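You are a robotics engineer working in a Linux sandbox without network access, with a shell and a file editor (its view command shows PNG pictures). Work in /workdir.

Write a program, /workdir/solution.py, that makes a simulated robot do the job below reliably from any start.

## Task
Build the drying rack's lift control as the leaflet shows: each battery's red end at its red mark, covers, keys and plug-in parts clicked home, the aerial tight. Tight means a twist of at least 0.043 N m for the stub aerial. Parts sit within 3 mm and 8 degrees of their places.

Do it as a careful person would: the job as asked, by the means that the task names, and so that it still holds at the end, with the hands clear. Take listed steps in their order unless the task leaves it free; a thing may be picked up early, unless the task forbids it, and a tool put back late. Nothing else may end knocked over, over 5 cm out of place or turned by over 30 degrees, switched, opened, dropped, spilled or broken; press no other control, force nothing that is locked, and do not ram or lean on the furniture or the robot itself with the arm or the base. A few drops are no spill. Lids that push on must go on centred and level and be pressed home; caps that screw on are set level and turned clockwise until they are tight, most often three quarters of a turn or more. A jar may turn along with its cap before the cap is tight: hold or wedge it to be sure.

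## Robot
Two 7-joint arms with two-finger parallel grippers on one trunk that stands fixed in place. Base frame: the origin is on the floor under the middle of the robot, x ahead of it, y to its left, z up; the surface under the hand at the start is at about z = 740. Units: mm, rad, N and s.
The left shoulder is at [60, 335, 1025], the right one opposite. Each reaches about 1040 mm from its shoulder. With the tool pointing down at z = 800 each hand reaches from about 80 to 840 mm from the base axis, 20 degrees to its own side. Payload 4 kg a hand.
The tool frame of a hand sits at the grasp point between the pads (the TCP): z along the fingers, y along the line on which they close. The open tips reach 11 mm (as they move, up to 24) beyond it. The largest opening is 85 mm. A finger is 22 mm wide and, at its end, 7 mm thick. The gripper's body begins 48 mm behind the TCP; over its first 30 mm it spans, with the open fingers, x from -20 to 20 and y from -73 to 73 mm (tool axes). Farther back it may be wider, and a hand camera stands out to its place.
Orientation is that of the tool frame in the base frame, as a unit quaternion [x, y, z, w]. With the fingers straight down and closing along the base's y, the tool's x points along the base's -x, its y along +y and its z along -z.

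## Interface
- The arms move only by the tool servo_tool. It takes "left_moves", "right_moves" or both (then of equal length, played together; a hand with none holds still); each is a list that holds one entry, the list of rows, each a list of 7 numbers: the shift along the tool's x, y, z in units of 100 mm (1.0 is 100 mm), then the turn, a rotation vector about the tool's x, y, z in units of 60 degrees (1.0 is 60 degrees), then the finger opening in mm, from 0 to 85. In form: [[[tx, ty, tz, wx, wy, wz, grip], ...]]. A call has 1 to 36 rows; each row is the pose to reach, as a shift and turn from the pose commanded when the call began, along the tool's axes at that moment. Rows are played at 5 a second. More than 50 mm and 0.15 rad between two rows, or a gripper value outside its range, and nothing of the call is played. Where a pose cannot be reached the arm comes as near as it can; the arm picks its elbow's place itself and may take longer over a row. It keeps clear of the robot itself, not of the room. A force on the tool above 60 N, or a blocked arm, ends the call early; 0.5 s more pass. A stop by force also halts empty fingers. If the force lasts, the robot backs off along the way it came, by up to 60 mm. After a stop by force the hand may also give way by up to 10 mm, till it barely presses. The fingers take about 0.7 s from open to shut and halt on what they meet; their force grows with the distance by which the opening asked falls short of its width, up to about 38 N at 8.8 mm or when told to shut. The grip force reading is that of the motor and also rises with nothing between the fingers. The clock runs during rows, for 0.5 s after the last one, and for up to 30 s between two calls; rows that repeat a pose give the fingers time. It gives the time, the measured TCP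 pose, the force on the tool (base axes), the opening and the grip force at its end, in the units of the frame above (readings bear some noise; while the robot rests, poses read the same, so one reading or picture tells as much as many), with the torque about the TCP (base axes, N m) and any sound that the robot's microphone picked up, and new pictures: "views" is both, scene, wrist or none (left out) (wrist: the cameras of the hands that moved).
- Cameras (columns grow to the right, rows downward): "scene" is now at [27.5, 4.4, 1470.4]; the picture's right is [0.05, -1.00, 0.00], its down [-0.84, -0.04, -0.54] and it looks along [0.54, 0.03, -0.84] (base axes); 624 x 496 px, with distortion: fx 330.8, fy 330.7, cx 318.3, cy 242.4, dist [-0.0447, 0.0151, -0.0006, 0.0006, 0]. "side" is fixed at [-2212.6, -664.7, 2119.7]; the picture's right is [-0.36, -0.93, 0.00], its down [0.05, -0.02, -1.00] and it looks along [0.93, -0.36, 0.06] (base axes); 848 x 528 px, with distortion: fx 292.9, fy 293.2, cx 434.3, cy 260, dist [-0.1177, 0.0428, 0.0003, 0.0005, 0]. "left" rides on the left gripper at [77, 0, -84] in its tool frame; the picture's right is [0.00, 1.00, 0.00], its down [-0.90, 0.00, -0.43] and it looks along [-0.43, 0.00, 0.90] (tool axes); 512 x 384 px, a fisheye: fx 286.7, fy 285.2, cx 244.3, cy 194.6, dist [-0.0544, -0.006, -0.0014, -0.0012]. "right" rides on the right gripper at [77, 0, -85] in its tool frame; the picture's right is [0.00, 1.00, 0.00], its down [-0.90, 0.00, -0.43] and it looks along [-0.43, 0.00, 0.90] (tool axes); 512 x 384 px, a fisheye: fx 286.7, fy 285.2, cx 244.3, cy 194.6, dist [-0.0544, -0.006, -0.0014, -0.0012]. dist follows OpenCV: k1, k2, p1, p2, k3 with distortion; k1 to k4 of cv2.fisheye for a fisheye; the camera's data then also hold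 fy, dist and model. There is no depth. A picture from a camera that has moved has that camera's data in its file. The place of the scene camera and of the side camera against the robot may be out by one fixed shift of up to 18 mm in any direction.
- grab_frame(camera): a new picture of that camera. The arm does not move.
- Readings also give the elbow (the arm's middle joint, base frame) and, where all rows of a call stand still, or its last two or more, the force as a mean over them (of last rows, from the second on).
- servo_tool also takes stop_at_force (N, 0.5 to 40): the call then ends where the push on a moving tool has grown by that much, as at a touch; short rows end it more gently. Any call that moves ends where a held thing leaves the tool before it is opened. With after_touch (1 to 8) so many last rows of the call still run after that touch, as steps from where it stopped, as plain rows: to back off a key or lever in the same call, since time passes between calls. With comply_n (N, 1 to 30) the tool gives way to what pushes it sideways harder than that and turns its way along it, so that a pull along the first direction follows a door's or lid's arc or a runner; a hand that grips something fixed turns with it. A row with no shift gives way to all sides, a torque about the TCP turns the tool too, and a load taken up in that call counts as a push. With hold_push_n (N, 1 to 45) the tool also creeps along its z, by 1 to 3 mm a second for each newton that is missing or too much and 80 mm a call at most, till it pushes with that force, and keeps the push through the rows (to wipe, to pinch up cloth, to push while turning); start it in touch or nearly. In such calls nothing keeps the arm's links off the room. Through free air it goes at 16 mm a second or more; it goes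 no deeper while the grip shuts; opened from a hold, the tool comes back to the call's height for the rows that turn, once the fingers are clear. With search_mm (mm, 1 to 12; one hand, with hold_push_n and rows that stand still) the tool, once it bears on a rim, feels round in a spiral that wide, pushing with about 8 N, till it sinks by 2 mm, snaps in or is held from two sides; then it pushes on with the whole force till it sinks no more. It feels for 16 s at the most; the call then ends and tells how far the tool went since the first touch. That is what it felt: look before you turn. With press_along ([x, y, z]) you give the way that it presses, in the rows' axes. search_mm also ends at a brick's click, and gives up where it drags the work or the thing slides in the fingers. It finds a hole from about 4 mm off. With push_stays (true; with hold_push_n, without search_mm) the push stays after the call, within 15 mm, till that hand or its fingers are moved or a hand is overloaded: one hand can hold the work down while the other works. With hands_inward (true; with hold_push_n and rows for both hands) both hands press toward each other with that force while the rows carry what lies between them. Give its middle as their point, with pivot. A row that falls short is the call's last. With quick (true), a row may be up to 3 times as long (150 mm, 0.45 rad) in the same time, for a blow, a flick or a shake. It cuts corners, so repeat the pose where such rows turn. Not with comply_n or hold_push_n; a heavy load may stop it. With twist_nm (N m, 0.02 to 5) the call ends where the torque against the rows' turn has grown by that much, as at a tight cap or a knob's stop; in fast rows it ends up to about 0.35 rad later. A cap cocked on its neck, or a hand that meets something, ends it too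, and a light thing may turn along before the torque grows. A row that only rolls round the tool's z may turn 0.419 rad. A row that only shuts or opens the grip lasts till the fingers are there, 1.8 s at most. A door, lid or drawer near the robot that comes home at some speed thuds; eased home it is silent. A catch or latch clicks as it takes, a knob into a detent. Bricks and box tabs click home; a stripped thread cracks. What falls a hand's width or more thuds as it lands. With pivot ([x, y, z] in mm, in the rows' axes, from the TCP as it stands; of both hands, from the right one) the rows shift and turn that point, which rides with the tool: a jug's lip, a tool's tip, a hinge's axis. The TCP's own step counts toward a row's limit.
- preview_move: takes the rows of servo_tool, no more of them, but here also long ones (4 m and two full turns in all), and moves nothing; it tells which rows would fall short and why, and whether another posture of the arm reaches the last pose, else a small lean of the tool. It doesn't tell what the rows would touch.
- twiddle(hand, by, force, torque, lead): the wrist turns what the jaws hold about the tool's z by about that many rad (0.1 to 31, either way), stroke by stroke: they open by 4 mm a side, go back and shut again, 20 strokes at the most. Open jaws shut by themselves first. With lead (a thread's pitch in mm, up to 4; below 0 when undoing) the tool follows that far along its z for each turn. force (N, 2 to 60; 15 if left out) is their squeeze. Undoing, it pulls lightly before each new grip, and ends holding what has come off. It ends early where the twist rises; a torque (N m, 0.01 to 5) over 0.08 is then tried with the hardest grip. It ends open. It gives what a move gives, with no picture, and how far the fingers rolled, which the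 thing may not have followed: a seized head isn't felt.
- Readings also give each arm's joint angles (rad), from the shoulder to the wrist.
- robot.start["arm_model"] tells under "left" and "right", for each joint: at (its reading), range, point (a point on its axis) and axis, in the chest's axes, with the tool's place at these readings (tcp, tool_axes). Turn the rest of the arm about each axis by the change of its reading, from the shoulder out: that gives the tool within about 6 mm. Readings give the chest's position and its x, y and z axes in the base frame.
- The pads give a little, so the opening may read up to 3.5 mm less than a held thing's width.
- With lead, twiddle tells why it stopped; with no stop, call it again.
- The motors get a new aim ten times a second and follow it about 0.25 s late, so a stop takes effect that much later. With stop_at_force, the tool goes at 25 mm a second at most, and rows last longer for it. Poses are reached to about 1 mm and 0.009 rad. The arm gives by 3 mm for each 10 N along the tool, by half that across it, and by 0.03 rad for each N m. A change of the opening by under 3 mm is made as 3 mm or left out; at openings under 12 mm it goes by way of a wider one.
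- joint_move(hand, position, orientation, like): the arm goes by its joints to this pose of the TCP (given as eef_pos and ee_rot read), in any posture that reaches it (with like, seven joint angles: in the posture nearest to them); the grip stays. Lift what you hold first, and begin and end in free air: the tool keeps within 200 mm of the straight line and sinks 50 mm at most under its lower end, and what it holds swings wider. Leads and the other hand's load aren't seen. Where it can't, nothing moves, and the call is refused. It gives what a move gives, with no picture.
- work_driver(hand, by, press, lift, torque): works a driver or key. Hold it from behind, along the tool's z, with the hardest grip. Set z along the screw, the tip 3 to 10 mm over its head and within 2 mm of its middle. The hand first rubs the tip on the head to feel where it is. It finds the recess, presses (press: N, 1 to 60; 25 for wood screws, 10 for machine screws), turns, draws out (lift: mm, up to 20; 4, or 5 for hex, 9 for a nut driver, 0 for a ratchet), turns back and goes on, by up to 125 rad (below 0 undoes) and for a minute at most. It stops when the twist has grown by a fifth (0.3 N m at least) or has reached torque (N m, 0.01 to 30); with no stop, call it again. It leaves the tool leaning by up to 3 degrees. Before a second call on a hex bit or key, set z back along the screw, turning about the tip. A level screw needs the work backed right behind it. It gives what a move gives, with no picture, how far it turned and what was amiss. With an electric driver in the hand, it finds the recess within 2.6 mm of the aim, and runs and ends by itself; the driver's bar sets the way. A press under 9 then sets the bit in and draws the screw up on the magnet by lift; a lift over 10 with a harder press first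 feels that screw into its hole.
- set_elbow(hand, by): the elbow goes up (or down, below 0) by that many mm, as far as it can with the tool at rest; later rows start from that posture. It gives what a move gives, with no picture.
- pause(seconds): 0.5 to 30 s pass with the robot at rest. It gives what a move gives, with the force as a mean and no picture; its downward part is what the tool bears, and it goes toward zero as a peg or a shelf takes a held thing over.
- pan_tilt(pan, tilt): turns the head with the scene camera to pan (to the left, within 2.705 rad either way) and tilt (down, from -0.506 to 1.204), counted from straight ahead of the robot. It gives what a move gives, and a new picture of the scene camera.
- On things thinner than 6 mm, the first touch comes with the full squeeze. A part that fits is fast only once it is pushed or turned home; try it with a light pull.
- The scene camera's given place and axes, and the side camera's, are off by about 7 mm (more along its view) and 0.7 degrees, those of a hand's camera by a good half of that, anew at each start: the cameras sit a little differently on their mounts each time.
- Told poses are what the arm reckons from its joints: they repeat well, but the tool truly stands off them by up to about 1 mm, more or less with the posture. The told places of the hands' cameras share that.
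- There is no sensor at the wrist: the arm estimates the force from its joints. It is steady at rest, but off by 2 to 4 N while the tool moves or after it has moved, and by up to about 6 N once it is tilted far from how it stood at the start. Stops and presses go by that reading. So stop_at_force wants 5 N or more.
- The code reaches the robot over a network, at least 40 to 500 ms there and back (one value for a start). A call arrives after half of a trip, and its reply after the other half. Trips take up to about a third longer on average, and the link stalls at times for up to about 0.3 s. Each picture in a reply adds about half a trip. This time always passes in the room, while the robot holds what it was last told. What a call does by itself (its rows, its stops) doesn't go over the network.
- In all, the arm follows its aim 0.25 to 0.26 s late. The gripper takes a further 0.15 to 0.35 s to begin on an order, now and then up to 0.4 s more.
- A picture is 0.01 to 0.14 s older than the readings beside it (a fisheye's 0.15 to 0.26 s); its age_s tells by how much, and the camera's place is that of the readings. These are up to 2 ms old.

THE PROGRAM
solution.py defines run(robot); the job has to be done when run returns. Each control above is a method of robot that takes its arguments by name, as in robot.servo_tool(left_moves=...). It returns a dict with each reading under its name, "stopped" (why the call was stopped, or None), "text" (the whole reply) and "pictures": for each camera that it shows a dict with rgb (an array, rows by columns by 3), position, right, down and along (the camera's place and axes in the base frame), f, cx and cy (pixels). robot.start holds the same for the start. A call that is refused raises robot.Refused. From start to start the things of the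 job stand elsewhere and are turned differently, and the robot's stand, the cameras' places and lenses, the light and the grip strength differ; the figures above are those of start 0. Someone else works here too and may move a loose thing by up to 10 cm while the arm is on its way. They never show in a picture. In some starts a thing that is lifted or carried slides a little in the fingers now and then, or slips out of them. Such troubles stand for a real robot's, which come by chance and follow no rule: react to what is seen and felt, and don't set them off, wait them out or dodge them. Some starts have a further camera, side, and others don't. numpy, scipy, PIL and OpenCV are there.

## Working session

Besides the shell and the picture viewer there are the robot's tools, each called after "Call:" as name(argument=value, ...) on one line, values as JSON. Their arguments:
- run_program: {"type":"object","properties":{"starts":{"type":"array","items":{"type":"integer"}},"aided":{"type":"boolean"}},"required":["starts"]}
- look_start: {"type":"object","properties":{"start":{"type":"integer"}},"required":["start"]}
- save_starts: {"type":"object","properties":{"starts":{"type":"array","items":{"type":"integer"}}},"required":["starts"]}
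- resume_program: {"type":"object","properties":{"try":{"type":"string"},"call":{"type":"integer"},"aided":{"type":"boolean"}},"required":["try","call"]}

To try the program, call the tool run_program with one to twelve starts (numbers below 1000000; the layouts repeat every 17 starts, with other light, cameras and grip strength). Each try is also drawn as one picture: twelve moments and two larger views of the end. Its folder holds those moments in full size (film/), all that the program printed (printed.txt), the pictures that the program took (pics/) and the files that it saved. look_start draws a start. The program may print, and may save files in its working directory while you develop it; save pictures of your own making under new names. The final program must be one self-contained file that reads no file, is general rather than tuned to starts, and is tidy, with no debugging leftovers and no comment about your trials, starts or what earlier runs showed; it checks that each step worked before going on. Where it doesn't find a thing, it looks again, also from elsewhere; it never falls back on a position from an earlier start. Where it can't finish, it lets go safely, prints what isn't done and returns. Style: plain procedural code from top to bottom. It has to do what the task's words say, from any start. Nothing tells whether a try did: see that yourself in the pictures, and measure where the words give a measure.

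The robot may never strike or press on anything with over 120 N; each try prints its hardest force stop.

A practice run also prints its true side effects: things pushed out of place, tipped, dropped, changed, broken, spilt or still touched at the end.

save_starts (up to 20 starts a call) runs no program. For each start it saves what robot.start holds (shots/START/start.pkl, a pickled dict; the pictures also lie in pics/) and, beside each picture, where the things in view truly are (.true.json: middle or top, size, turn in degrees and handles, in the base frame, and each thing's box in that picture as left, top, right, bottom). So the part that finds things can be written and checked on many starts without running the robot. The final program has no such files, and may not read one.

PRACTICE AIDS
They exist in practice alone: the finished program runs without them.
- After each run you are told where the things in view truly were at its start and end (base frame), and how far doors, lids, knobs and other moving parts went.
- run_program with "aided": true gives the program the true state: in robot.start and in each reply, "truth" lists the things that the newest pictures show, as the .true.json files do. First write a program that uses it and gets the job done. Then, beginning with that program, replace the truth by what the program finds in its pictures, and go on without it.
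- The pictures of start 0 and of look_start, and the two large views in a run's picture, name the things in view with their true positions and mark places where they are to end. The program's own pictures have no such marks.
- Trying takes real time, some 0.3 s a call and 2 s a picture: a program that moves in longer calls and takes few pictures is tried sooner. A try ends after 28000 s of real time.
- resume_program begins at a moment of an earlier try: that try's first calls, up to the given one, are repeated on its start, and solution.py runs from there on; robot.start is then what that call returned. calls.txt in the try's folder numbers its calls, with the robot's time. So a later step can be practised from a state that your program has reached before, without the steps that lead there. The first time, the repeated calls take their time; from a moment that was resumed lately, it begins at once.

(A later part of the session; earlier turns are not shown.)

```bash
cd /workdir; cat src/e_plan.py src/f_room.py
```

```text
# ---------------------------------------------------------------- room for the hand

@cache
def hand_balls(width):
    """Balls (x, y, z, radius) that fill the hand; those of its body carry a margin."""
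    h, z = width / 2, tip(width)
    rods = [((0, 0, -92), (0, 0, -WRIST), 50), ((80, 0, -98), (40, 0, -115), 25), ((-42, -8, -100), (-42, 8, -100), 27)]
    for s in (-1, 1):
        rods += [((x, s * (h + 3.4), z - 3.4), (x, s * (h + 3.4), z - 22), 3.4) for x in (-7.6, -2.5, 2.5, 7.6)]
        rods += [((x, s * (h + 9.5), z - 10), (x, s * (h + 9.5), z - 34), 4) for x in (-5, 0, 5)]
        rods += [((x, s * (h + 15), z - 48), (x, s * 56, -78), 15) for x in (-7, 7)]
        rods += [((50, s * 26, -156), (20, s * 26, -156), 30)]
    return np.array([[*p, r] for a, b, r in rods for p in np.linspace(a, b, int(norm(np.subtract(a, b)) / (1.2 * r)) + 2)])


@cache
def part_balls(kind):
    p = PARTS[kind]
    spans = [np.linspace(a + 3, b - 3, int((b - a) / 11) + 2) for a, b in zip(p.low, p.high)]
    return np.array([[*point, 3] for point in product(*spans)])


def obstacles(*but):
    """All that stands about, as boxes and cylinders: their inverse frames, half sizes and roundness."""
    pieces = placed(S.leaflets, frame(-S.desk[:3, 1] * S.tall / 12)) + S.rests + placed(S.clutter, frame(UP * S.tall))
    pieces += [p for t in S.things if not any(t is other for other in but) for p in placed(t.pieces, t.T) if p.solid]
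    return inv([p.middle for p in pieces]), np.array([p.halves for p in pieces]), np.array([p.round for p in pieces])


def gap(balls, T, blocks):
    """The least distance between the blocks and balls that are given in the frame T."""
    local = blocks[0] @ T
    away = norm(np.maximum(np.abs(local[:, :3, 3]) - blocks[1], 0), axis=1)
    local, halves, rounds = (column[away < max(away.min() + 1, 200)] for column in (local, *blocks[1:]))
    q = np.abs(local[:, :3, :3] @ balls[:, :3].T + local[:, :3, 3:])
    q[rounds, 0], q[rounds, 1] = np.hypot(q[rounds, 0], q[rounds, 1]), 0
    q -= halves[:, :, None]
    return (np.sqrt((np.maximum(q, 0) ** 2).sum(1)) + np.minimum(q.max(1), 0) - balls[:, 3]).min()


def height(balls, T):
    return (apply(T, balls[:, :3])[:, 2] - balls[:, 3]).min() - S.table


def ease(hand, T):
    """How far the arm stays within its limits, off the wall and off the other hand; 6 is ample, below 0 won't do."""
    arm = posture(hand, T)
    wall = off_wall([arm.elbow, arm.wrist]) - [130, 100]
    other = min(norm(point[:2] - HOME * [1, -SIDE[hand]]) for point in (arm.wrist, T[:3, 3])) - 170
    return min((arm.spare - 6) / 3, (arm.span - 270) / 8, max((arm.ahead - 60) / 8, -3), (110 - arm.bend) / 2, arm.flex / 3,
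               (155 - abs(arm.roll - 180)) / 4, wall.min() / (14 if wall.min() > 0 else 5), other / 8)


def worry(room):
    return np.inf if room < -0.5 else max(6 - room, 0) ** 2 / 3


# ---------------------------------------------------------------- planning

def askew(item):
    """Whether it is the thin board with one long edge raised; the fingers then have to take it nearly level."""
    return item.kind == "board" and abs(item.T[2, 1]) > 0.12


def perched(item):
    return centre_of(item)[2] > apply(on_bare_table(item.kind, item.T), PARTS[item.kind].centre)[2] + 2


def upright(item):
    return abs(item.T[2, 2]) < 0.5 if item.kind == "battery" else item.T[2, 2] > 0.9 and not askew(item)


def holds(item):
    """Ways to close the fingers on the thing: up, the closing line, width, tip heights, the least bite and a cost."""
    p, axes = PARTS[item.kind], item.T[:3, :3]
    k = np.argmax(np.abs(axes[2]))
    up, axis = axes[:, k] * np.sign(axes[2, k]), axes[:, 2 if p.round else 0]
    if p.round and k == 2:
        return [(up, axes @ turn("z", a)[:, 0], p.size[0], p.lows, 2.3, 0) for a in range(0, 360, 30)]
    if not p.round and not askew(item):
        return [(up, s * axes[:, j], p.size[j], p.lows, 2.3, 0)
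                for j in range(3) for s in (-1, 1) if j != k and p.size[j] < 72]
    level = unit(UP - axis * axis[2])
    ups, ends = [level, unit(level + up)] if askew(item) else [level], []
    if item.kind == "battery":
        ups += [tilted(cant * axis) @ level for cant in (-14, 14)]
        ends = [(level, s * axis, 50, (1.0,), 7.5, 12) for s in (-1, 1)]
    return ends + [(up, s * np.cross(up, axis), p.size[1], p.lows, 2.3, 4 * (up is not level))
                   for up in ups for s in (-1, 1)]


def grasps(item, leans):
    """Ways to take the thing: tool frame, width and cost; those that have failed before cost more."""
    p, centre = PARTS[item.kind], centre_of(item)
    body = apply(item.T, p.body) - centre
    for up, y, width, lows, bite, cost in holds(item):
        along = np.cross(y, up)
        long, high, under = np.ptp(body @ along), np.ptp(body @ up), centre + up * (body @ up).min()
        for lean, low, shift in product(leans, lows, (0, -6, 6, -12, 12, -18, 18, -25, 25, -34, 34)):
            z = -tilted(y * lean) @ up
            across = z - up * (z @ up)
            if (abs(shift) > (long / 2.7 if long > 25 else 6 * (abs(lean) < 30)) or low > max(high - 8.5, lows[0])
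                    or (long < 25 and low + 9 * norm(across) - shift * along @ across > high - bite)):
                continue
            knuckle = under + up * (low + 3.4 + 7.6 * norm(across)) - 3.4 * across + shift * along
            G = frame(knuckle - z * (tip(width) - 3.4), np.c_[np.cross(y, z), y, z])
            failures = sum(norm(G[:3, 3] - place) < 5 for place in S.failed)
            yield G, width, (cost + abs(lean) / min(p.size[2], 6) + abs(shift) * max(12 / long, 0.25)
                             + low / 8 + width / 10 + 2 * failures ** 2)


def strain(hand, T):
    crossing = max(-SIDE[hand] * T[1, 3], 0)
    return worry(min(ease(hand, T), ease(hand, raised(T, HOVER)))) + crossing / 60


def plans(item, targets, leans):
    """Yields ways to bring the thing to one of the targets (frame, cost), best first."""
    blocks, queue = obstacles(item), []
    for G, width, cost in grasps(item, leans):
        picks = [(hand, strain(hand, G) + (hand != S.hand)) for hand in HANDS]
        if height(hand_balls(width), G) < -1.5 or min(c for _, c in picks) == np.inf:
            continue
        tight, spare = min((worry(gap(hand_balls(width + s), G, blocks) + 1) + (12 - s) / 2, s) for s in (6, 12))
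        for (hand, effort), (T, extra) in product(picks, targets):
            P = T @ inv(item.T) @ G
            if P[2, 2] < -0.5 and tight + effort < np.inf and (drop := -height(hand_balls(width), P)) < 3.5:
                way = SimpleNamespace(hand=hand, grasp=G, release=P, target=T, width=width, wide=width + spare)
                heappush(queue, (cost + tight + effort + extra + 5 * max(drop - 1, 0), id(way), 0, way))
    while queue:
        cost, key, stage, way = heappop(queue)
        if stage == 2:
            way.cost = cost
            yield way
            continue
        if stage:
            cost += worry(min(gap(hand_balls(way.width + s), way.release, blocks) for s in (0, 4)) + 2)
        else:
            cost += strain(way.hand, way.release)
        if cost < np.inf:
            heappush(queue, (cost, key, stage + 1, way))


def bare_spots(item, blocks, radius):
    """Yields free places on the table near the thing and the shell, each with its cost, best first."""
    spots = [apply(S.desk, np.array([x, y, 0])) for x in np.arange(*S.ends, 20) for y in range(40, 260, 20)]
    spots = [s for s in spots if on_table(s, 35 + radius) and norm(s - S.shell.T[:3, 3]) < 450]
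    cost = [norm(s - S.shell.T[:3, 3]) / 150 + norm(s - item.T[:3, 3]) / 300 + max(norm(s[:2]) - 520, 0) / 30
            + worry(gap(np.array([[0, 0, 0, radius]]), frame(s + UP * 8), blocks) / 7 - 1.5) for s in spots]
    chosen = []
    for k in np.argsort(cost):
        if cost[k] < np.inf and all(norm(spots[k] - spot) > 50 - radius for spot in chosen):
            chosen.append(spots[k])
            yield spots[k], cost[k]


def rests(item, axes):
    """Free places on the table, with the thing's axes as given but for a turn about the vertical."""
    p, balls, blocks, found = PARTS[item.kind], part_balls(item.kind), obstacles(item), []
    for spot, cost in bare_spots(item, blocks, p.size[1] / 2):
        frames = [flat(*spot, yaw) @ resting(item.kind, axes) for yaw in range(0, 360, 10 if p.size.max() > 60 else 30)]
        found += [(T, cost) for T in frames
                  if gap(balls, T, blocks) > 8 and all(on_table(point, 10) for point in apply(T, p.body))]
        if len(found) >= 60:
            break
    return found


def transfers(item, depth):
    """Yields ways, with the costs of all that follow: to a seat, to a rest where the thing stands up, to one where it lies as now."""
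    if upright(item):
        targets = [(S.shell.T @ seat, between(seat[:3, 0], -UP) / 4 if item.kind == "battery" else 0)
                   for seat in free_seats(item.kind)]
        ways = plans(item, targets, (0,) if item.kind == "aerial" else (0, -10, 10, -20, 20))
        for way in islice((way for way in ways if item.kind != "battery" or way.width < 20), 1):
            yield SimpleNamespace(**vars(way), final=True, costs=[way.cost])
    level = item.T[:3, :3] if askew(item) else levelled(item.kind, item.T)
    wishes = [level] if depth > 1 or upright(item) else []
    if not upright(item) and not askew(item):
        wishes.insert(0, FLAT if level[2, 2] > -0.5 else turn("x", 90))
    for axes in wishes if depth else ():
        leans = (0, -14, 14, -27, 27, -37, 37, -48, 48) if axes is level else (-35, 35, -45, 45)
        tried = []
        for way in plans(item, rests(item, axes), leans):
            if len(tried) == 4 * depth + 2:
                break
            if not any(T is way.target for T in tried):
                tried.append(way.target)
                then, item.T = item.T, on_bare_table(item.kind, way.target)
                onward = SimpleNamespace(costs=[]) if level[2, 2] < -0.5 else next_move(item, depth - 1)
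                item.T = then
                if onward:
                    yield SimpleNamespace(**vars(way), final=False, costs=[way.cost + 5] + onward.costs)


def next_move(item, depth=2):
    """The next transfer on the thing's way to its seat; an awkward way is weighed against the others."""
    found = []
    for way in transfers(item, depth):
        found.append(way)
        if max(way.costs) < 28:
            break
    return min(found, key=lambda way: sum(way.costs), default=None)


def warily(search, *args):
    """What the search finds; the clutter is taken to be tall unless that leaves no way."""
    for tall in (90, 45, 15):
        S.tall = tall
        found = search(*args)
        if found:
            return found
    raise Trouble("there is no room for the hands")


def levelled(kind, T):
    """The axes of a part at T as it would lie on a bare table."""
    axes = T[:3, :3]
    if PARTS[kind].round and abs(axes[2, 2]) < 0.7:
        return turn("z", heading(axes[:, 2])) @ turn("y", 99 if kind == "aerial" else 90)
    k = np.argmax(np.abs(axes[2]))
    return tilted(swing(axes[:, k] * np.sign(axes[2, k]), UP)) @ axes


def on_bare_table(kind, T):
    return frame((*apply(T, PARTS[kind].centre)[:2], S.table)) @ resting(kind, levelled(kind, T))


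def free_seats(kind):
    return [seat for seat in PARTS[kind].seats if (kind, seat[1, 3]) not in S.taken]


def on_table(point, margin):
    x, y, _ = apply(inv(S.desk), point)
    return y > margin and S.ends[0] + margin < x < S.ends[1] - margin


def route(hand, goal, out, lift):
    """A way to the goal: up, away from the leaflets by so much at the most, across, and back in."""
    ends = [raised(T, max(S.aim[hand][2, 3], goal[2, 3]) + lift - T[2, 3]) for T in (S.aim[hand], goal)]
    a, b = [frame(-S.desk[:3, 1] * np.clip(300 - off_wall(T[:3, 3]), 0, out)) @ T for T in ends]
    return (glide(S.aim[hand], ends[0], 25) + glide(ends[0], a, 25) + glide(a, b, 25, winding(hand, goal))
            + glide(b, ends[1], 25) + glide(ends[1], goal, 25))


def travel(hand, goal, grip=None):
    """Takes the hand, and its load, over everything to the goal and lets it settle; mid-way it keeps more room."""
    blocks, balls = obstacles(S.load), hand_balls(max(opening(hand), grip or 0))
    if S.load:
        cargo = part_balls(S.load.kind)
        balls = np.vstack([balls, np.c_[apply(S.held, cargo[:, :3]), cargo[:, 3]]])
    best, slack = None, 3 - min(gap(balls, S.aim[hand], blocks), 0)
    for out, lift in sorted(product((0, 50, 100, 170), (0, 25, 55, 100)), key=sum):
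        path, room = route(hand, goal, out, lift), np.inf
        for T in path:
            away = min(norm(apply(T, EYE) - apply(end, EYE)) for end in (S.aim[hand], goal))
            if away > 5:
                clear = min(gap(balls, T, blocks), height(balls, T))
                room = min(room, (clear + slack) / (1 + min(away, 75) / 22) - 7, ease(hand, T))
        if best is None or room > best[0] + 0.5:
            best = room, path
        if room > 0:
            break
    log("  travel", out, lift, "%.1f" % best[0])  #D
    if best[0] < -7:
        raise Trouble("no free way for the %s hand" % hand)
    steer(hand, best[1] + [goal] * 2, grip)
    if norm(S.tool[hand][:3, 3] - goal[:3, 3]) > 3 and norm(S.aim[hand] - goal) < 20:
        move(hand, goal, rest=2)
    if norm(S.tool[hand][:3, 3] - goal[:3, 3]) > 6:
        raise Trouble("the %s hand did not get there" % hand)


def park(hand):
    """Takes the hand to its own side, as far from the work as there is room."""
    homes = [frame((x, y * SIDE[hand], S.table + z), tool_axes(yaw))
             for x, y, z, yaw in product((300, 340, 380, 420), (200, 260, 320), (130, 180, 230), range(0, 360, 45))]
    homes.sort(key=lambda T: worry(ease(hand, T)) + (T[0, 3] - SIDE[hand] * T[1, 3]) / 12 - T[2, 3] / 40
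               + abs(posture(hand, T).roll - 180) / 40)
    blocks = obstacles()
    travel(hand, next((T for T in homes if gap(hand_balls(opening(hand)), T, blocks) > 30), homes[0]))


def unwind(hand):
    """Turns a wrist that has flipped over back again, well away from the table."""
    joints = S.reply[hand + "_joint angles"]
    if abs(joints[4]) > 2 or joints[5] < 0:
        place = np.r_[HOME * [1, SIDE[hand]], S.table + 200]
        move(hand, raised(S.aim[hand], place[2] - S.aim[hand][2, 3]), frame(place, S.aim[hand][:3, :3]))
        axes = tool_axes(180 - posture(hand, frame(place, tool_axes(0))).roll)
        take(S.robot.joint_move(hand=hand, position=place.tolist(), orientation=Rotation.from_matrix(axes).as_quat().tolist(),
                                like=[0, 0.3, 0, 2.2, 0, 0.7, 0]))
        S.aim[hand] = S.tool[hand]


def use(hand):
    """Makes this the working hand; the other one gets out of the way."""
    if S.hand != hand:
        S.hand = "left" if hand == "right" else "right"
        park(S.hand)
    S.hand = hand


# ---------------------------------------------------------------- the table

def spread_out(view, images, points):
    """The images' values at a grid of points, and where the view shows them."""
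    uv, eye = project(view, np.eye(4), points), camera(view)[:3, 3]
    seen = in_picture(view, uv)
    seen[seen] = ~hidden(view.screens, eye, points[seen])
    return np.array([sample(image, uv, cv2.INTER_LINEAR) for image in images]), seen


def largest(mask):
    n, labels, stats, _ = cv2.connectedComponentsWithStats(mask.astype(np.uint8), connectivity=4)
    return labels == 1 + np.argmax(stats[1:, cv2.CC_STAT_AREA]) if n > 1 else mask


def lattice(T, xs, ys, z=0.0):
    return apply(T, np.stack([*np.meshgrid(xs, ys), np.full((len(ys), len(xs)), z)], -1))


def find_desk(views):
    """Finds the table's front edge and ends, and how deep it is up to the leaflets."""
    points = lattice(frame(UP * S.table), np.arange(0, 1100, 4), np.arange(-800, 800, 4))
    top, known = np.zeros((2, *points.shape[:2]), bool)
    for view in views:
        (bare,), seen = spread_out(view, [view.odds["table"]], points)
        top, known = top | (seen & (bare > 0.7)), known | seen
    top = largest(cv2.morphologyEx(np.uint8(top), cv2.MORPH_OPEN, np.ones((3, 3))))
    rim = points[top & (cv2.dilate((known & ~top).astype(np.uint8), np.ones((3, 3))) > 0)]
    best = (0, 0, 0)
    for yaw in range(-180, 1):
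        front = np.percentile(points[top] @ turn("z", yaw)[:, 1], 0.3)
        best = max(best, ((np.abs(rim @ turn("z", yaw)[:, 1] - front) < 10).sum(), yaw, front))
    S.desk = flat(0, 0, S.table, best[1]) @ frame((0, best[2], 0))
    x, y, _ = apply(inv(S.desk), points[top]).T
    S.ends = np.percentile(x, [0.3, 99.7])
    S.foot = np.percentile([y[np.abs(x - at) < 6].max(initial=0) for at in np.arange(*S.ends, 10)], 40)
    S.wall = S.foot + 120
    S.leaflets = backdrop([(-1500, 1500)])


def backdrop(spans):
    """The wall, and the leaflets that lean on it over these spans of the table."""
    leaning = S.desk @ frame((0, S.foot - 4, 0), turn("x", -22))
    return (placed([box(0, S.wall + 140, 4000, 300, -500, 1500)], S.desk)
            + placed([box((a + b) / 2, 75, b - a, 150, 0, 330) for a, b in spans], leaning))


def vantage(point, distance, dislike, hands=HANDS):
    """The hand and the pose from which to look at the point; dislike(ray, roll) rates each way."""
    sight, found, S.tall = turn("y", -14)[:, 2], [], 90
    leans = [(0, 0, 0)] + [turn("z", a)[:, 0] * b for a in range(0, 360, 45) for b in (12, 24, 38)]
    for yaw, lean in product(range(0, 360, 30), leans):
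        axes = tool_axes(yaw, lean)
        T = frame(point - axes @ (EYE + sight * distance), axes)
        found += [(worry(ease(hand, T)) + dislike(axes @ sight, posture(hand, T).roll) + 2 * (hand != S.hand), hand, T)
                  for hand in hands]
    balls, blocks = hand_balls(85), obstacles()
    for cost, hand, T in sorted(found, key=lambda way: way[0]):
        if cost < 40 and min(gap(balls, T, blocks), height(balls, T)) > 15:
            return hand, T
    return None, None


def look_from(hand, T):
    use(hand)
    travel(hand, T, grip=85)
    return snap(hand)


def tour(attempt):
    """Pictures from above, all along the table; the wrist's roll changes from one to the next, the places with each attempt."""
    xs = np.arange(S.ends[0] + 70 + 40 * (attempt // 2 % 3), S.ends[1], 125)
    stations = [(x, S.foot * (0.42, 0.68)[k % 2], 0) for k, x in enumerate(xs, attempt)]
    stations = apply(S.desk, np.array([(S.ends[0] + 40, S.foot * 0.85, 0)] + stations))
    views = []
    for hand in sorted(HANDS, key=lambda hand: hand != S.hand):
        for point, wish in zip(stations, cycle((250, 110))):
            _, T = vantage(point, 270, lambda ray, roll: between(ray, -UP) ** 2 / 25 + abs(roll - wish) / 8, [hand])
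            if T is not None and SIDE[hand] * T[1, 3] > -130:
                with suppress(Trouble):
                    views.append(look_from(hand, T))
    if len(views) < 3:
        raise Trouble("the table cannot be looked over")
    if LOG and attempt: keep_tour(views)  #D
    return views


def draw_back():
    """Draws both hands toward the chest.  Returns pictures from before and after."""
    views = [make_view(hand, S.reply["pictures"][hand], S.tool[hand], opening(hand)) for hand in HANDS]
    for hand in HANDS:
        start = S.aim[hand]
        move(hand, frame((410, SIDE[hand] * 150, S.table + 260), start[:3, :3]), grip=85, rest=2)
        views.append(snap(hand))
    return views
```

```bash
cd /workdir; cat src/g_find.py
```

```text
# ---------------------------------------------------------------- finding the parts

CELL = 2.0


def align(views):
    """Rough camera mounts: those with which the pictures agree best about what lies on the table."""
    points = lattice(S.desk, np.arange(S.ends[0] + 10, S.ends[1] - 10, 4), np.arange(10, S.foot - 20, 4), 9)
    x, spread = np.zeros(12), np.array([4, 4, 4, 0.4, 0.4, 0.4] * 2)
    seen = np.array([cv2.erode(np.uint8(spread_out(view, [], points)[1]), np.ones((7, 7)))
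                     & (norm(points - camera(view)[:3, 3], axis=2) < 350) for view in views])

    def misses(x, images):
        S.mount = {hand: nudge(d) for hand, d in zip(HANDS, (x * spread).reshape(2, 6))}
        values = np.array([sample(image, project(view, np.eye(4), points)) for view, image in zip(views, images)])
        return np.r_[(values - (values * seen).sum(0) / np.maximum(seen.sum(0), 1))[seen > 0], x]

    for blur in (8, 8, 5, 5, 3, 3, 2):
        images = [cv2.GaussianBlur(view.odds["table"], (0, 0), blur) for view in views]
        miss = misses(x, images)
        J = np.array([(misses(x + dx, images) - miss) / 0.2 for dx in 0.2 * np.eye(12)]).T
        x -= np.linalg.lstsq(J, miss, rcond=None)[0]
    misses(x, images)


def calibrate(views, things, fingers=()):
    """Exact camera mounts from the edges of things that lie flat, and of the fingers."""
    before = dict(S.mount)
    pairs = [(view, k) for k, item in enumerate(things) for view in views_of(views, item.T)]

    def scene(x):
        S.mount = {hand: before[hand] @ nudge(d) for hand, d in zip(HANDS, x[:12].reshape(2, 6))}
        frames = [flat(*item.T[:2, 3] + [dx, dy], S.table, yaw) @ frame(axes=item.T[:3, :3])
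                  for item, (dx, dy, yaw) in zip(things, x[12:].reshape(-1, 3))]
        return [(view, things[k].model, frames[k]) for view, k in pairs] + [*fingers]

    scene(adjust(scene, [6, 6, 6, 1, 1, 1] * 2 + [4, 4, 4] * len(things), (5, 5, 4, 3, 2))[0])


def match_fingers(views, hand):
    """Shifts a camera, with its aim kept on the table, until the finger tips match.  Returns them as a scene."""
    before = S.mount[hand]
    fingers = [(SimpleNamespace(**{**vars(view), "screens": []}), finger_faces(view.opening), view.tool)
               for view in views if view.hand == hand]

    def scene(x):
        S.mount[hand] = before @ nudge([*x, 0.21 * x[1], -0.21 * x[0], 0])
        return fingers

    fits = [adjust(scene, [4, 4, 4], (6, 4, 3, 2), np.array([a, b, 0.0]))
            for a, b in product((-5, -2.5, 0, 2.5, 5), repeat=2) if fingers] or [(np.zeros(3), 0)]
    log("  fingers", hand, *max(fits, key=lambda found: found[1]), sorted({round(s, 1) for _, s in fits})[-3:])  #D
    return scene(max(fits, key=lambda found: found[1])[0])


def views_of(views, T):
    """The nearest of the views that show the place."""
    views = [view for view in views if in_picture(view, project(view, T, np.zeros(3)))]
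    away = [norm(camera(view)[:3, 3] - T[:3, 3]) for view in views]
    return [view for view, d in zip(views, away) if d < min(away) + 110]


def grown(mask, cells):
    return cv2.dilate(np.uint8(mask), cv2.getStructuringElement(cv2.MORPH_ELLIPSE, (2 * round(cells) + 1,) * 2)) > 0


def paint(pieces, eye, radius, cell):
    """Masks by colour of the pieces, as the eye sees them against the plane z = 0, and of a ring around them."""
    half = int((radius + 8) / cell)
    image = np.zeros((2 * half + 1,) * 2, np.uint8)
    for p in sorted(pieces, key=lambda p: p.V[:, 2].max() + 0.01 * (not p.solid)):
        if p.colour and (p.solid or p.N[0] @ (eye - p.V[0]) > 0):
            xy = eye[:2] + (p.V[:, :2] - eye[:2]) * eye[2] / (eye[2] - p.V[:, 2:])
            hull = cv2.convexHull(np.int32(16 * (xy / cell + half)))
            cv2.fillConvexPoly(image, hull, list(COLOURS).index(p.colour), shift=4)
    masks = {colour: image == k for k, colour in enumerate(COLOURS) if k and (image == k).any()}
    return {**masks, "ring": grown(image, 6 / cell) & ~grown(image, 2 / cell)}


def with_ring(maps, item):
    """Adds how well each place would do for the ring: best is the table, worst the thing's own colour."""
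    return {**maps, "ring": 0.3 * (1 if item.fallen else maps["table"]) + 0.7 * (1 - maps[item.pieces[0].colour])}


def blend(means, masks):
    """One score from 0 to 1, out of how well each mask was met."""
    weights = {colour: masks[colour].sum() ** 0.5 for colour in means if colour != "ring"}
    body = sum(w * np.log(np.maximum(means[colour], 0) + 0.03) for colour, w in weights.items())
    return np.exp(body / sum(weights.values())) * means["ring"] ** 2


def plan_view(views, points):
    """The colours' odds at the points, most of all from the views that look straight down on them."""
    total, weights = 0, 1e-6
    for view in views:
        values, seen = spread_out(view, view.odds.values(), points)
        weight = seen * np.maximum(unit(camera(view)[:3, 3] - points)[..., 2], 0) ** 10
        total, weights = total + values * weight, weights + weight
    return dict(zip(COLOURS, np.float32(total / weights)))


def likeness(views, item, T):
    """How well the views show the thing's colours at this frame, from 0 to 1."""
    base = frame(apply(T, PARTS[item.kind].centre))
    pieces = placed(item.pieces, inv(base) @ T)
    radius = 1.2 * max(norm(p.V, axis=1).max() for p in pieces)
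    sums, counts = {}, {}
    for view in views:
        masks = paint(pieces, camera(view)[:3, 3] - base[:3, 3], radius, 1.0)
        steps = np.arange(len(masks["ring"])) - len(masks["ring"]) // 2
        values, seen = spread_out(view, view.odds.values(), lattice(base, steps, steps))
        maps = with_ring(dict(zip(COLOURS, values)), item)
        for colour, mask in masks.items():
            if (mask & seen).any():
                sums[colour] = sums.get(colour, 0) + maps[colour][mask & seen].sum()
                counts[colour] = counts.get(colour, 0) + (mask & seen).sum()
    if "ring" not in sums or len(sums) < 2:
        return 0.0
    return blend({colour: sums[colour] / counts[colour] for colour in sums}, counts)


def resting(kind, axes):
    """The frame of a part that lies on z = 0 with these axes, over the origin."""
    p = PARTS[kind]
    return frame(-axes @ p.centre * [1, 1, 0] - UP * min((piece.V @ axes[2]).min() for piece in p.pieces), axes)


def matches(item, maps, points):
    """For each way that the thing can lie, the places where its look from above fits the maps best."""
    found, maps = [], with_ring(maps, item)
    for axes in lies(item):
        T = resting(item.kind, axes)
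        radius = max(norm(p.V[:, :2], axis=1).max() for p in placed(item.pieces, T))
        best, turned = np.zeros((2, *points.shape[:2]))
        ways = max(len(PARTS[item.kind].seats), 1) if axes[2, 2] == 1 else 1
        for yaw in range(0, 360 // ways, 15 if radius < 50 else 6):
            masks = paint(placed(item.pieces, flat(0, 0, 0, yaw) @ T), UP * 1e5, radius, CELL)
            score = blend({c: cv2.filter2D(maps[c], -1, np.float32(m / m.sum())) for c, m in masks.items()}, masks)
            best, turned = np.maximum(best, score), np.where(score > best, yaw, turned)
        for _ in range(3):
            k = np.unravel_index(best.argmax(), best.shape)
            found.append((best[k], flat(*points[k][:2], S.table, turned[k] + heading(points[0, 1] - points[0, 0])) @ T))
            best[norm(points - points[k], axis=2) < radius + 4] = 0
    return [T for score, T in found if score > max(0.15, 0.6 * max(score for score, _ in found))]


def settle(views, item, T, free=False):
    """Fits the thing near T, at the same height and tilt unless these are free.  Returns a score and its frame."""
    views = views_of(views, T)
    if not views:
        return 0.0, T
    if free:
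        T, share = fit(views, item.model, T, [4, 4, 5, 6, 6, 6], (10, 8, 6, 4, 3, 2, 2))
        T = raised(T, max(S.table - 0.5 - apply(T, item.model.P)[:, 2].min(), 0))
    else:
        T, share = fit(views, item.model, T, [4, 4, 0.05, 0.02, 0.02, 6])
    return share * likeness(views, item, T), T


def perch(views, item, score, T, guesses=()):
    """Tries whether the thing leans or lies on something, rather than flat as at T."""
    fits, centre = [(score, T)], apply(T, PARTS[item.kind].centre)
    leans = [s * 11 * axis for s in (-1, 1) for axis in T[:3, :3].T if abs(axis[2]) < 0.5]
    guesses = [*guesses] + [frame((*centre[:2], S.table + 3)) @ resting(item.kind, tilted(lean) @ T[:3, :3])
                            for lean in [(0, 0, 0)] + (leans if score < 0.5 else [])]
    for guess in guesses:
        better, found = settle(views, item, guess, True)
        if better > 1.15 * score and (apply(found, PARTS[item.kind].centre)[2] > centre[2] + 2.5 or item.fallen):
            fits.append((better, found))
    return max(fits, key=lambda found: found[0])


def footprint(item, points, margin):
    corners = np.vstack([p.V for p in placed(item.pieces, item.T)])
    hull = cv2.convexHull(np.int32(np.round(apply(inv(S.desk), corners - points[0, 0] + S.desk[:3, 3])[:, :2] / CELL)))
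    return grown(cv2.fillConvexPoly(np.zeros(points.shape[:2], np.uint8), hull, 1), margin / CELL)


def runs(row):
    """Where each stretch of true values begins and ends."""
    return np.flatnonzero(np.diff(np.r_[0, row, 0])).reshape(-1, 2)


def find_leaflets(views):
    """Finds over which spans of the table the leaflets stand."""
    xs, sheet = np.arange(*S.ends, 2), S.desk @ frame((0, S.foot, 0), turn("x", 67))
    covered = plan_view(views, lattice(sheet, xs, np.arange(16, 48, 4)))["table"].mean(0) < 0.4
    covered = cv2.morphologyEx(np.uint8(covered)[None], cv2.MORPH_OPEN, np.ones((1, 61)))[0]
    S.leaflets = backdrop([(xs[a] - 6, xs[b - 1] + 6) for a, b in runs(covered)])


def map_clutter(maps, points):
    """Boxes over all else: low ones for the beige rests and what may lie under a part, the others with their tops at z = 0."""
    x, y, _ = apply(inv(S.desk), points).transpose(2, 0, 1)
    inside = (x > S.ends[0] + 12) & (x < S.ends[1] - 12) & (y > 12) & (sum(maps.values()) > 0.3)
    rests = inside & (maps["beige"] > np.maximum(maps["table"], 0.5)) & (y < S.foot + 40)
    other = inside & (maps["table"] < 0.5) & ~grown(rests, 1) & (y < S.foot - 12)
    near = np.any([footprint(item, points, 16) for item in S.things], 0)
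    for item in filter(perched, S.things):
        rests |= ~grown(~footprint(item, points, 0), 8 / CELL)

    def boxes(mask, cells, low, high):
        mask = cv2.morphologyEx(np.uint8(mask), cv2.MORPH_OPEN, np.ones((cells, cells)))
        return placed([box((x[0, a] + x[0, b - 1]) / 2, at, CELL * (b - a), 2 * CELL, low, high)
                       for row, at in zip(mask[::2], y[::2, 0]) for a, b in runs(row)], S.desk)

    S.rests, S.clutter = boxes(rests, 2, 0, 8) + boxes(other & near, 3, 0, 10), boxes(other & ~near, 3, -100, 0)


def tumble(views, item, T):
    """Fits a fallen thing near T, at whatever height and tilt matches best."""
    p, best = PARTS[item.kind], settle(views, item, T, True)
    angles = (-10, 10, -20, 20) if p.size.max() > 45 else (-30, 30, -60, 60, -90, 90, 180)
    for _ in range(3):
        score, T = best
        starts = [raised(T, dz) for dz in (-12, -6, 6)]
        starts += [T @ frame(p.centre, turn(axis, angle)) @ frame(-p.centre) for axis in "xyz"[:3 - p.round] for angle in angles]
        best = max([best] + [settle(views, item, start, True) for start in starts], key=lambda found: found[0])
        if best[0] < 1.05 * score:
            break
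    return best


def on_shell(views, item):
    """Looks for a fallen part on the shell, among the colours that the shell doesn't have there."""
    own = paint(S.shell.pieces, UP * 1e5, 140, CELL)
    steps = CELL * (np.arange(len(own["ring"])) - len(own["ring"]) // 2)
    points = lattice(S.shell.T, steps, steps, 20)
    near = np.abs(steps)[:, None] < 35 + PARTS[item.kind].size.max() / 2
    maps = {colour: np.float32(values * near * (1 - 0.8 * grown(own[colour], 1) if colour in own else 1))
            for colour, values in plan_view(views, points).items()}
    found = [settle(views, item, raised(T, dz), True) for T in matches(item, maps, points) for dz in (3, 11, 19, 27)]
    return tumble(views, item, max(found, key=lambda fitted: fitted[0])[1]) if found else (0, None)


def locate(views, kinds):
    """Finds the shell and these loose parts, the large ones first, and maps all else that is in the way."""
    points = lattice(S.desk, np.arange(S.ends[0] - 20, S.ends[1], CELL), np.arange(-10, S.wall, CELL), 10)
    views = [SimpleNamespace(**{**vars(view), "screens": view.screens + S.leaflets}) for view in views]
    maps = plan_view(views, points)
    S.things = []
    kinds = sorted(kinds, key=lambda kind: -PARTS[kind].size.prod())
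    for item in [S.shell] + [thing(kind, fallen=kind == S.handled) for kind in kinds]:
        found = [settle(views, item, T) for T in matches(item, maps, points)] or [(0, np.eye(4))]
        reach = 600 if item is not S.shell else 150 if S.handled else None
        doubts = [1 + (norm(T[:3, 3] - S.shell.T[:3, 3]) / reach) ** 4 if reach else 1 for _, T in found]
        (score, T), doubt = max(zip(found, doubts), key=lambda pair: pair[0][0] / pair[1])
        if 0 < score < 0.7 and item is not S.shell:
            score, T = perch(views, item, score, T)
        log("  locate", item.kind, "%.2f" % score, d6(T))  #D
        score /= doubt
        if item.fallen and score < 0.4:
            score, T = max((score, T), on_shell(views, item), key=lambda found: found[0])
            log("  on shell", item.kind, "%.2f" % score, d6(T), true_error(item, T))  #D
        if score > 0.12:
            item.T = T
        elif item is not S.shell:
            continue
        elif not S.handled:
            raise Trouble("the shell is not to be seen")
        S.things.append(item)
        taken = footprint(item, points, 4)
        for colour in maps:
            maps[colour][taken] = 0.8 * (colour == "table")
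    map_clutter(maps, points)


def touch_spot():
    """A hand, and the pose in which its shut tips touch the table at a bare spot near the shell."""
    blocks, balls = obstacles(), hand_balls(0)
    ways = [(strain(hand, T) + worry(gap(balls, T, blocks) - 10) + cost + (hand != S.hand), hand, T)
            for spot, cost in islice(bare_spots(S.shell, blocks, 12), 15) for hand in HANDS
            for T in (frame(spot + UP * tip(0), tool_axes(yaw)) for yaw in range(0, 360, 45))]
    return min((way for way in ways if way[0] < np.inf), key=lambda way: way[0], default=())[1:]


def feel_table():
    """Checks the table's height by touch, which is good to 2 mm."""
    hand, T = warily(touch_spot)
    use(hand)
    travel(hand, raised(T, 14), grip=0)
    higher = lower(hand, raised(T, -25), 10, step=1.5) - 25
    log("table", hand, S.table + higher)  #D
    S.table += higher if abs(higher) > 2 else 0
    move(hand, raised(T, HOVER), step=12)


def first_look(first, attempt):
    """Finds the table, calibrates the cameras on the large parts and then finds all the parts."""
    find_desk(first)
    use("left")
    views = tour(attempt)
    align(views)
    locate(views, ("plate", "cover"))
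    if LOG: pickle.dump(dict(first=pack(first), views=pack(views), truths=[S.robot.start.get("truth") or []] + S.robot.truths, reply={k: v for k, v in S.reply.items() if k != "pictures"}), open("survey.pkl", "wb"))  #D
    feel_table()
    calibrate(views, S.things)
    calibrate(views, S.things, match_fingers(views, "left") + match_fingers(views, "right"))
    find_desk(first + views)
    find_leaflets(views)
    locate(views, S.todo)


def dimple(views, T):
    """How much darker the middle of a key's lower face looks than its rim; undecided if no view shows that face."""
    steps = np.arange(-6, 6.1, 1.5)
    ring = np.maximum(*np.abs(np.meshgrid(steps, steps)))
    total, weights = 0.12 * 0.02, 0.02
    for view in views:
        (light,), seen = spread_out(view, [np.log(view.image.sum(2) + 10)], lattice(T, steps, steps))
        weight = seen.all() * max(unit(T[:3, 3] - camera(view)[:3, 3]) @ T[:3, 2], 0) ** 3
        total, weights = total + weight * (np.median(light[ring == 4.5]) - light[ring < 2].mean()), weights + weight
    return total / weights


def socket_down(views, item):
    """A key's frame, or that frame turned over, whichever has the socket in its lower face."""
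    over = item.T @ frame(UP * PARTS[item.kind].high[2], turn("x", 180))
    log("  dimple", item.kind, "%.2f %.2f" % (dimple(views, item.T), dimple(views, over)))  #D
    return max(item.T, over, key=lambda T: dimple(views, T))


def inspect(item):
    """Looks at the thing close by, from two sides or from four if it may lie on something, and fits it anew."""
    yaw = heading(item.T[:3, 2 if abs(item.T[2, 2]) < 0.7 else 0])
    slant = 0.8 if item.fallen else 1.1 if item.kind in SOCKETED and not upright(item) else 0.5
    views = []
    for side in range(0, 360, 90 if item.fallen or item.kind in ("battery", "board") else 180):
        wish = slant * turn("z", yaw + side)[:, 0] - UP
        hand, T = vantage(centre_of(item), 145 + PARTS[item.kind].size.max() / 4, lambda ray, roll: between(ray, wish) / 2.5)
        if hand:
            views.append(look_from(hand, T))
            views[-1].screens += S.leaflets + (placed(S.shell.pieces, S.shell.T) if item.fallen else [])
    loose = tumble(views, item, item.T)[1] if item.fallen else item.T
    guesses = [on_bare_table(item.kind, loose)]
    if item.kind in SOCKETED:
        guesses += [flat(*centre_of(item)[:2], S.table, yaw + side) @ resting(item.kind, axes)
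                    for axes in lies(item) for side in (0, 90)]
    score, T = perch(views, item, *max((refit(views, item, T) for T in guesses), key=lambda found: found[0]), [loose])
    show("inspect", views, item, T, score)  #D
    if score < 0.08:
        raise Trouble("the %s is not where it was" % item.kind)
    item.T = T
    if item.kind in SOCKETED:
        item.T = socket_down(views, item)


def refit(views, item, T):
    """Fits the thing at T, or a little beside it if that is clearly better.  The shell may have turned with the aerial."""
    first = settle(views, item, T)
    guesses = [frame(step * S.desk[:3, k]) @ T for step in (-3.5, 3.5) for k in (0, 1)]
    guesses += [T @ flat(0, 0, 0, yaw) for yaw in (4, -4, -8, -12, -16) if item is S.shell and first[0] < 0.3]
    best = max((settle(views, item, guess) for guess in guesses), key=lambda found: found[0])
    return best if best[0] > 1.2 * first[0] else first


def relocate(views, item, limit):
    """Fits the thing anew just before it is touched; it may be off by so much.  A flat view only confirms it."""
    score, T = refit(views, item, item.T)
    show("relocate", views, item, T, score)  #D
    steep = between(camera(views[-1])[:3, 3] - centre_of(item), UP) < 55
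    if score < 0.08 or norm(apply(T, PARTS[item.kind].centre) - centre_of(item)) > limit + 3 * (not steep):
        raise Trouble("the %s is not where it was" % item.kind)
    item.T = T if steep else item.T
```

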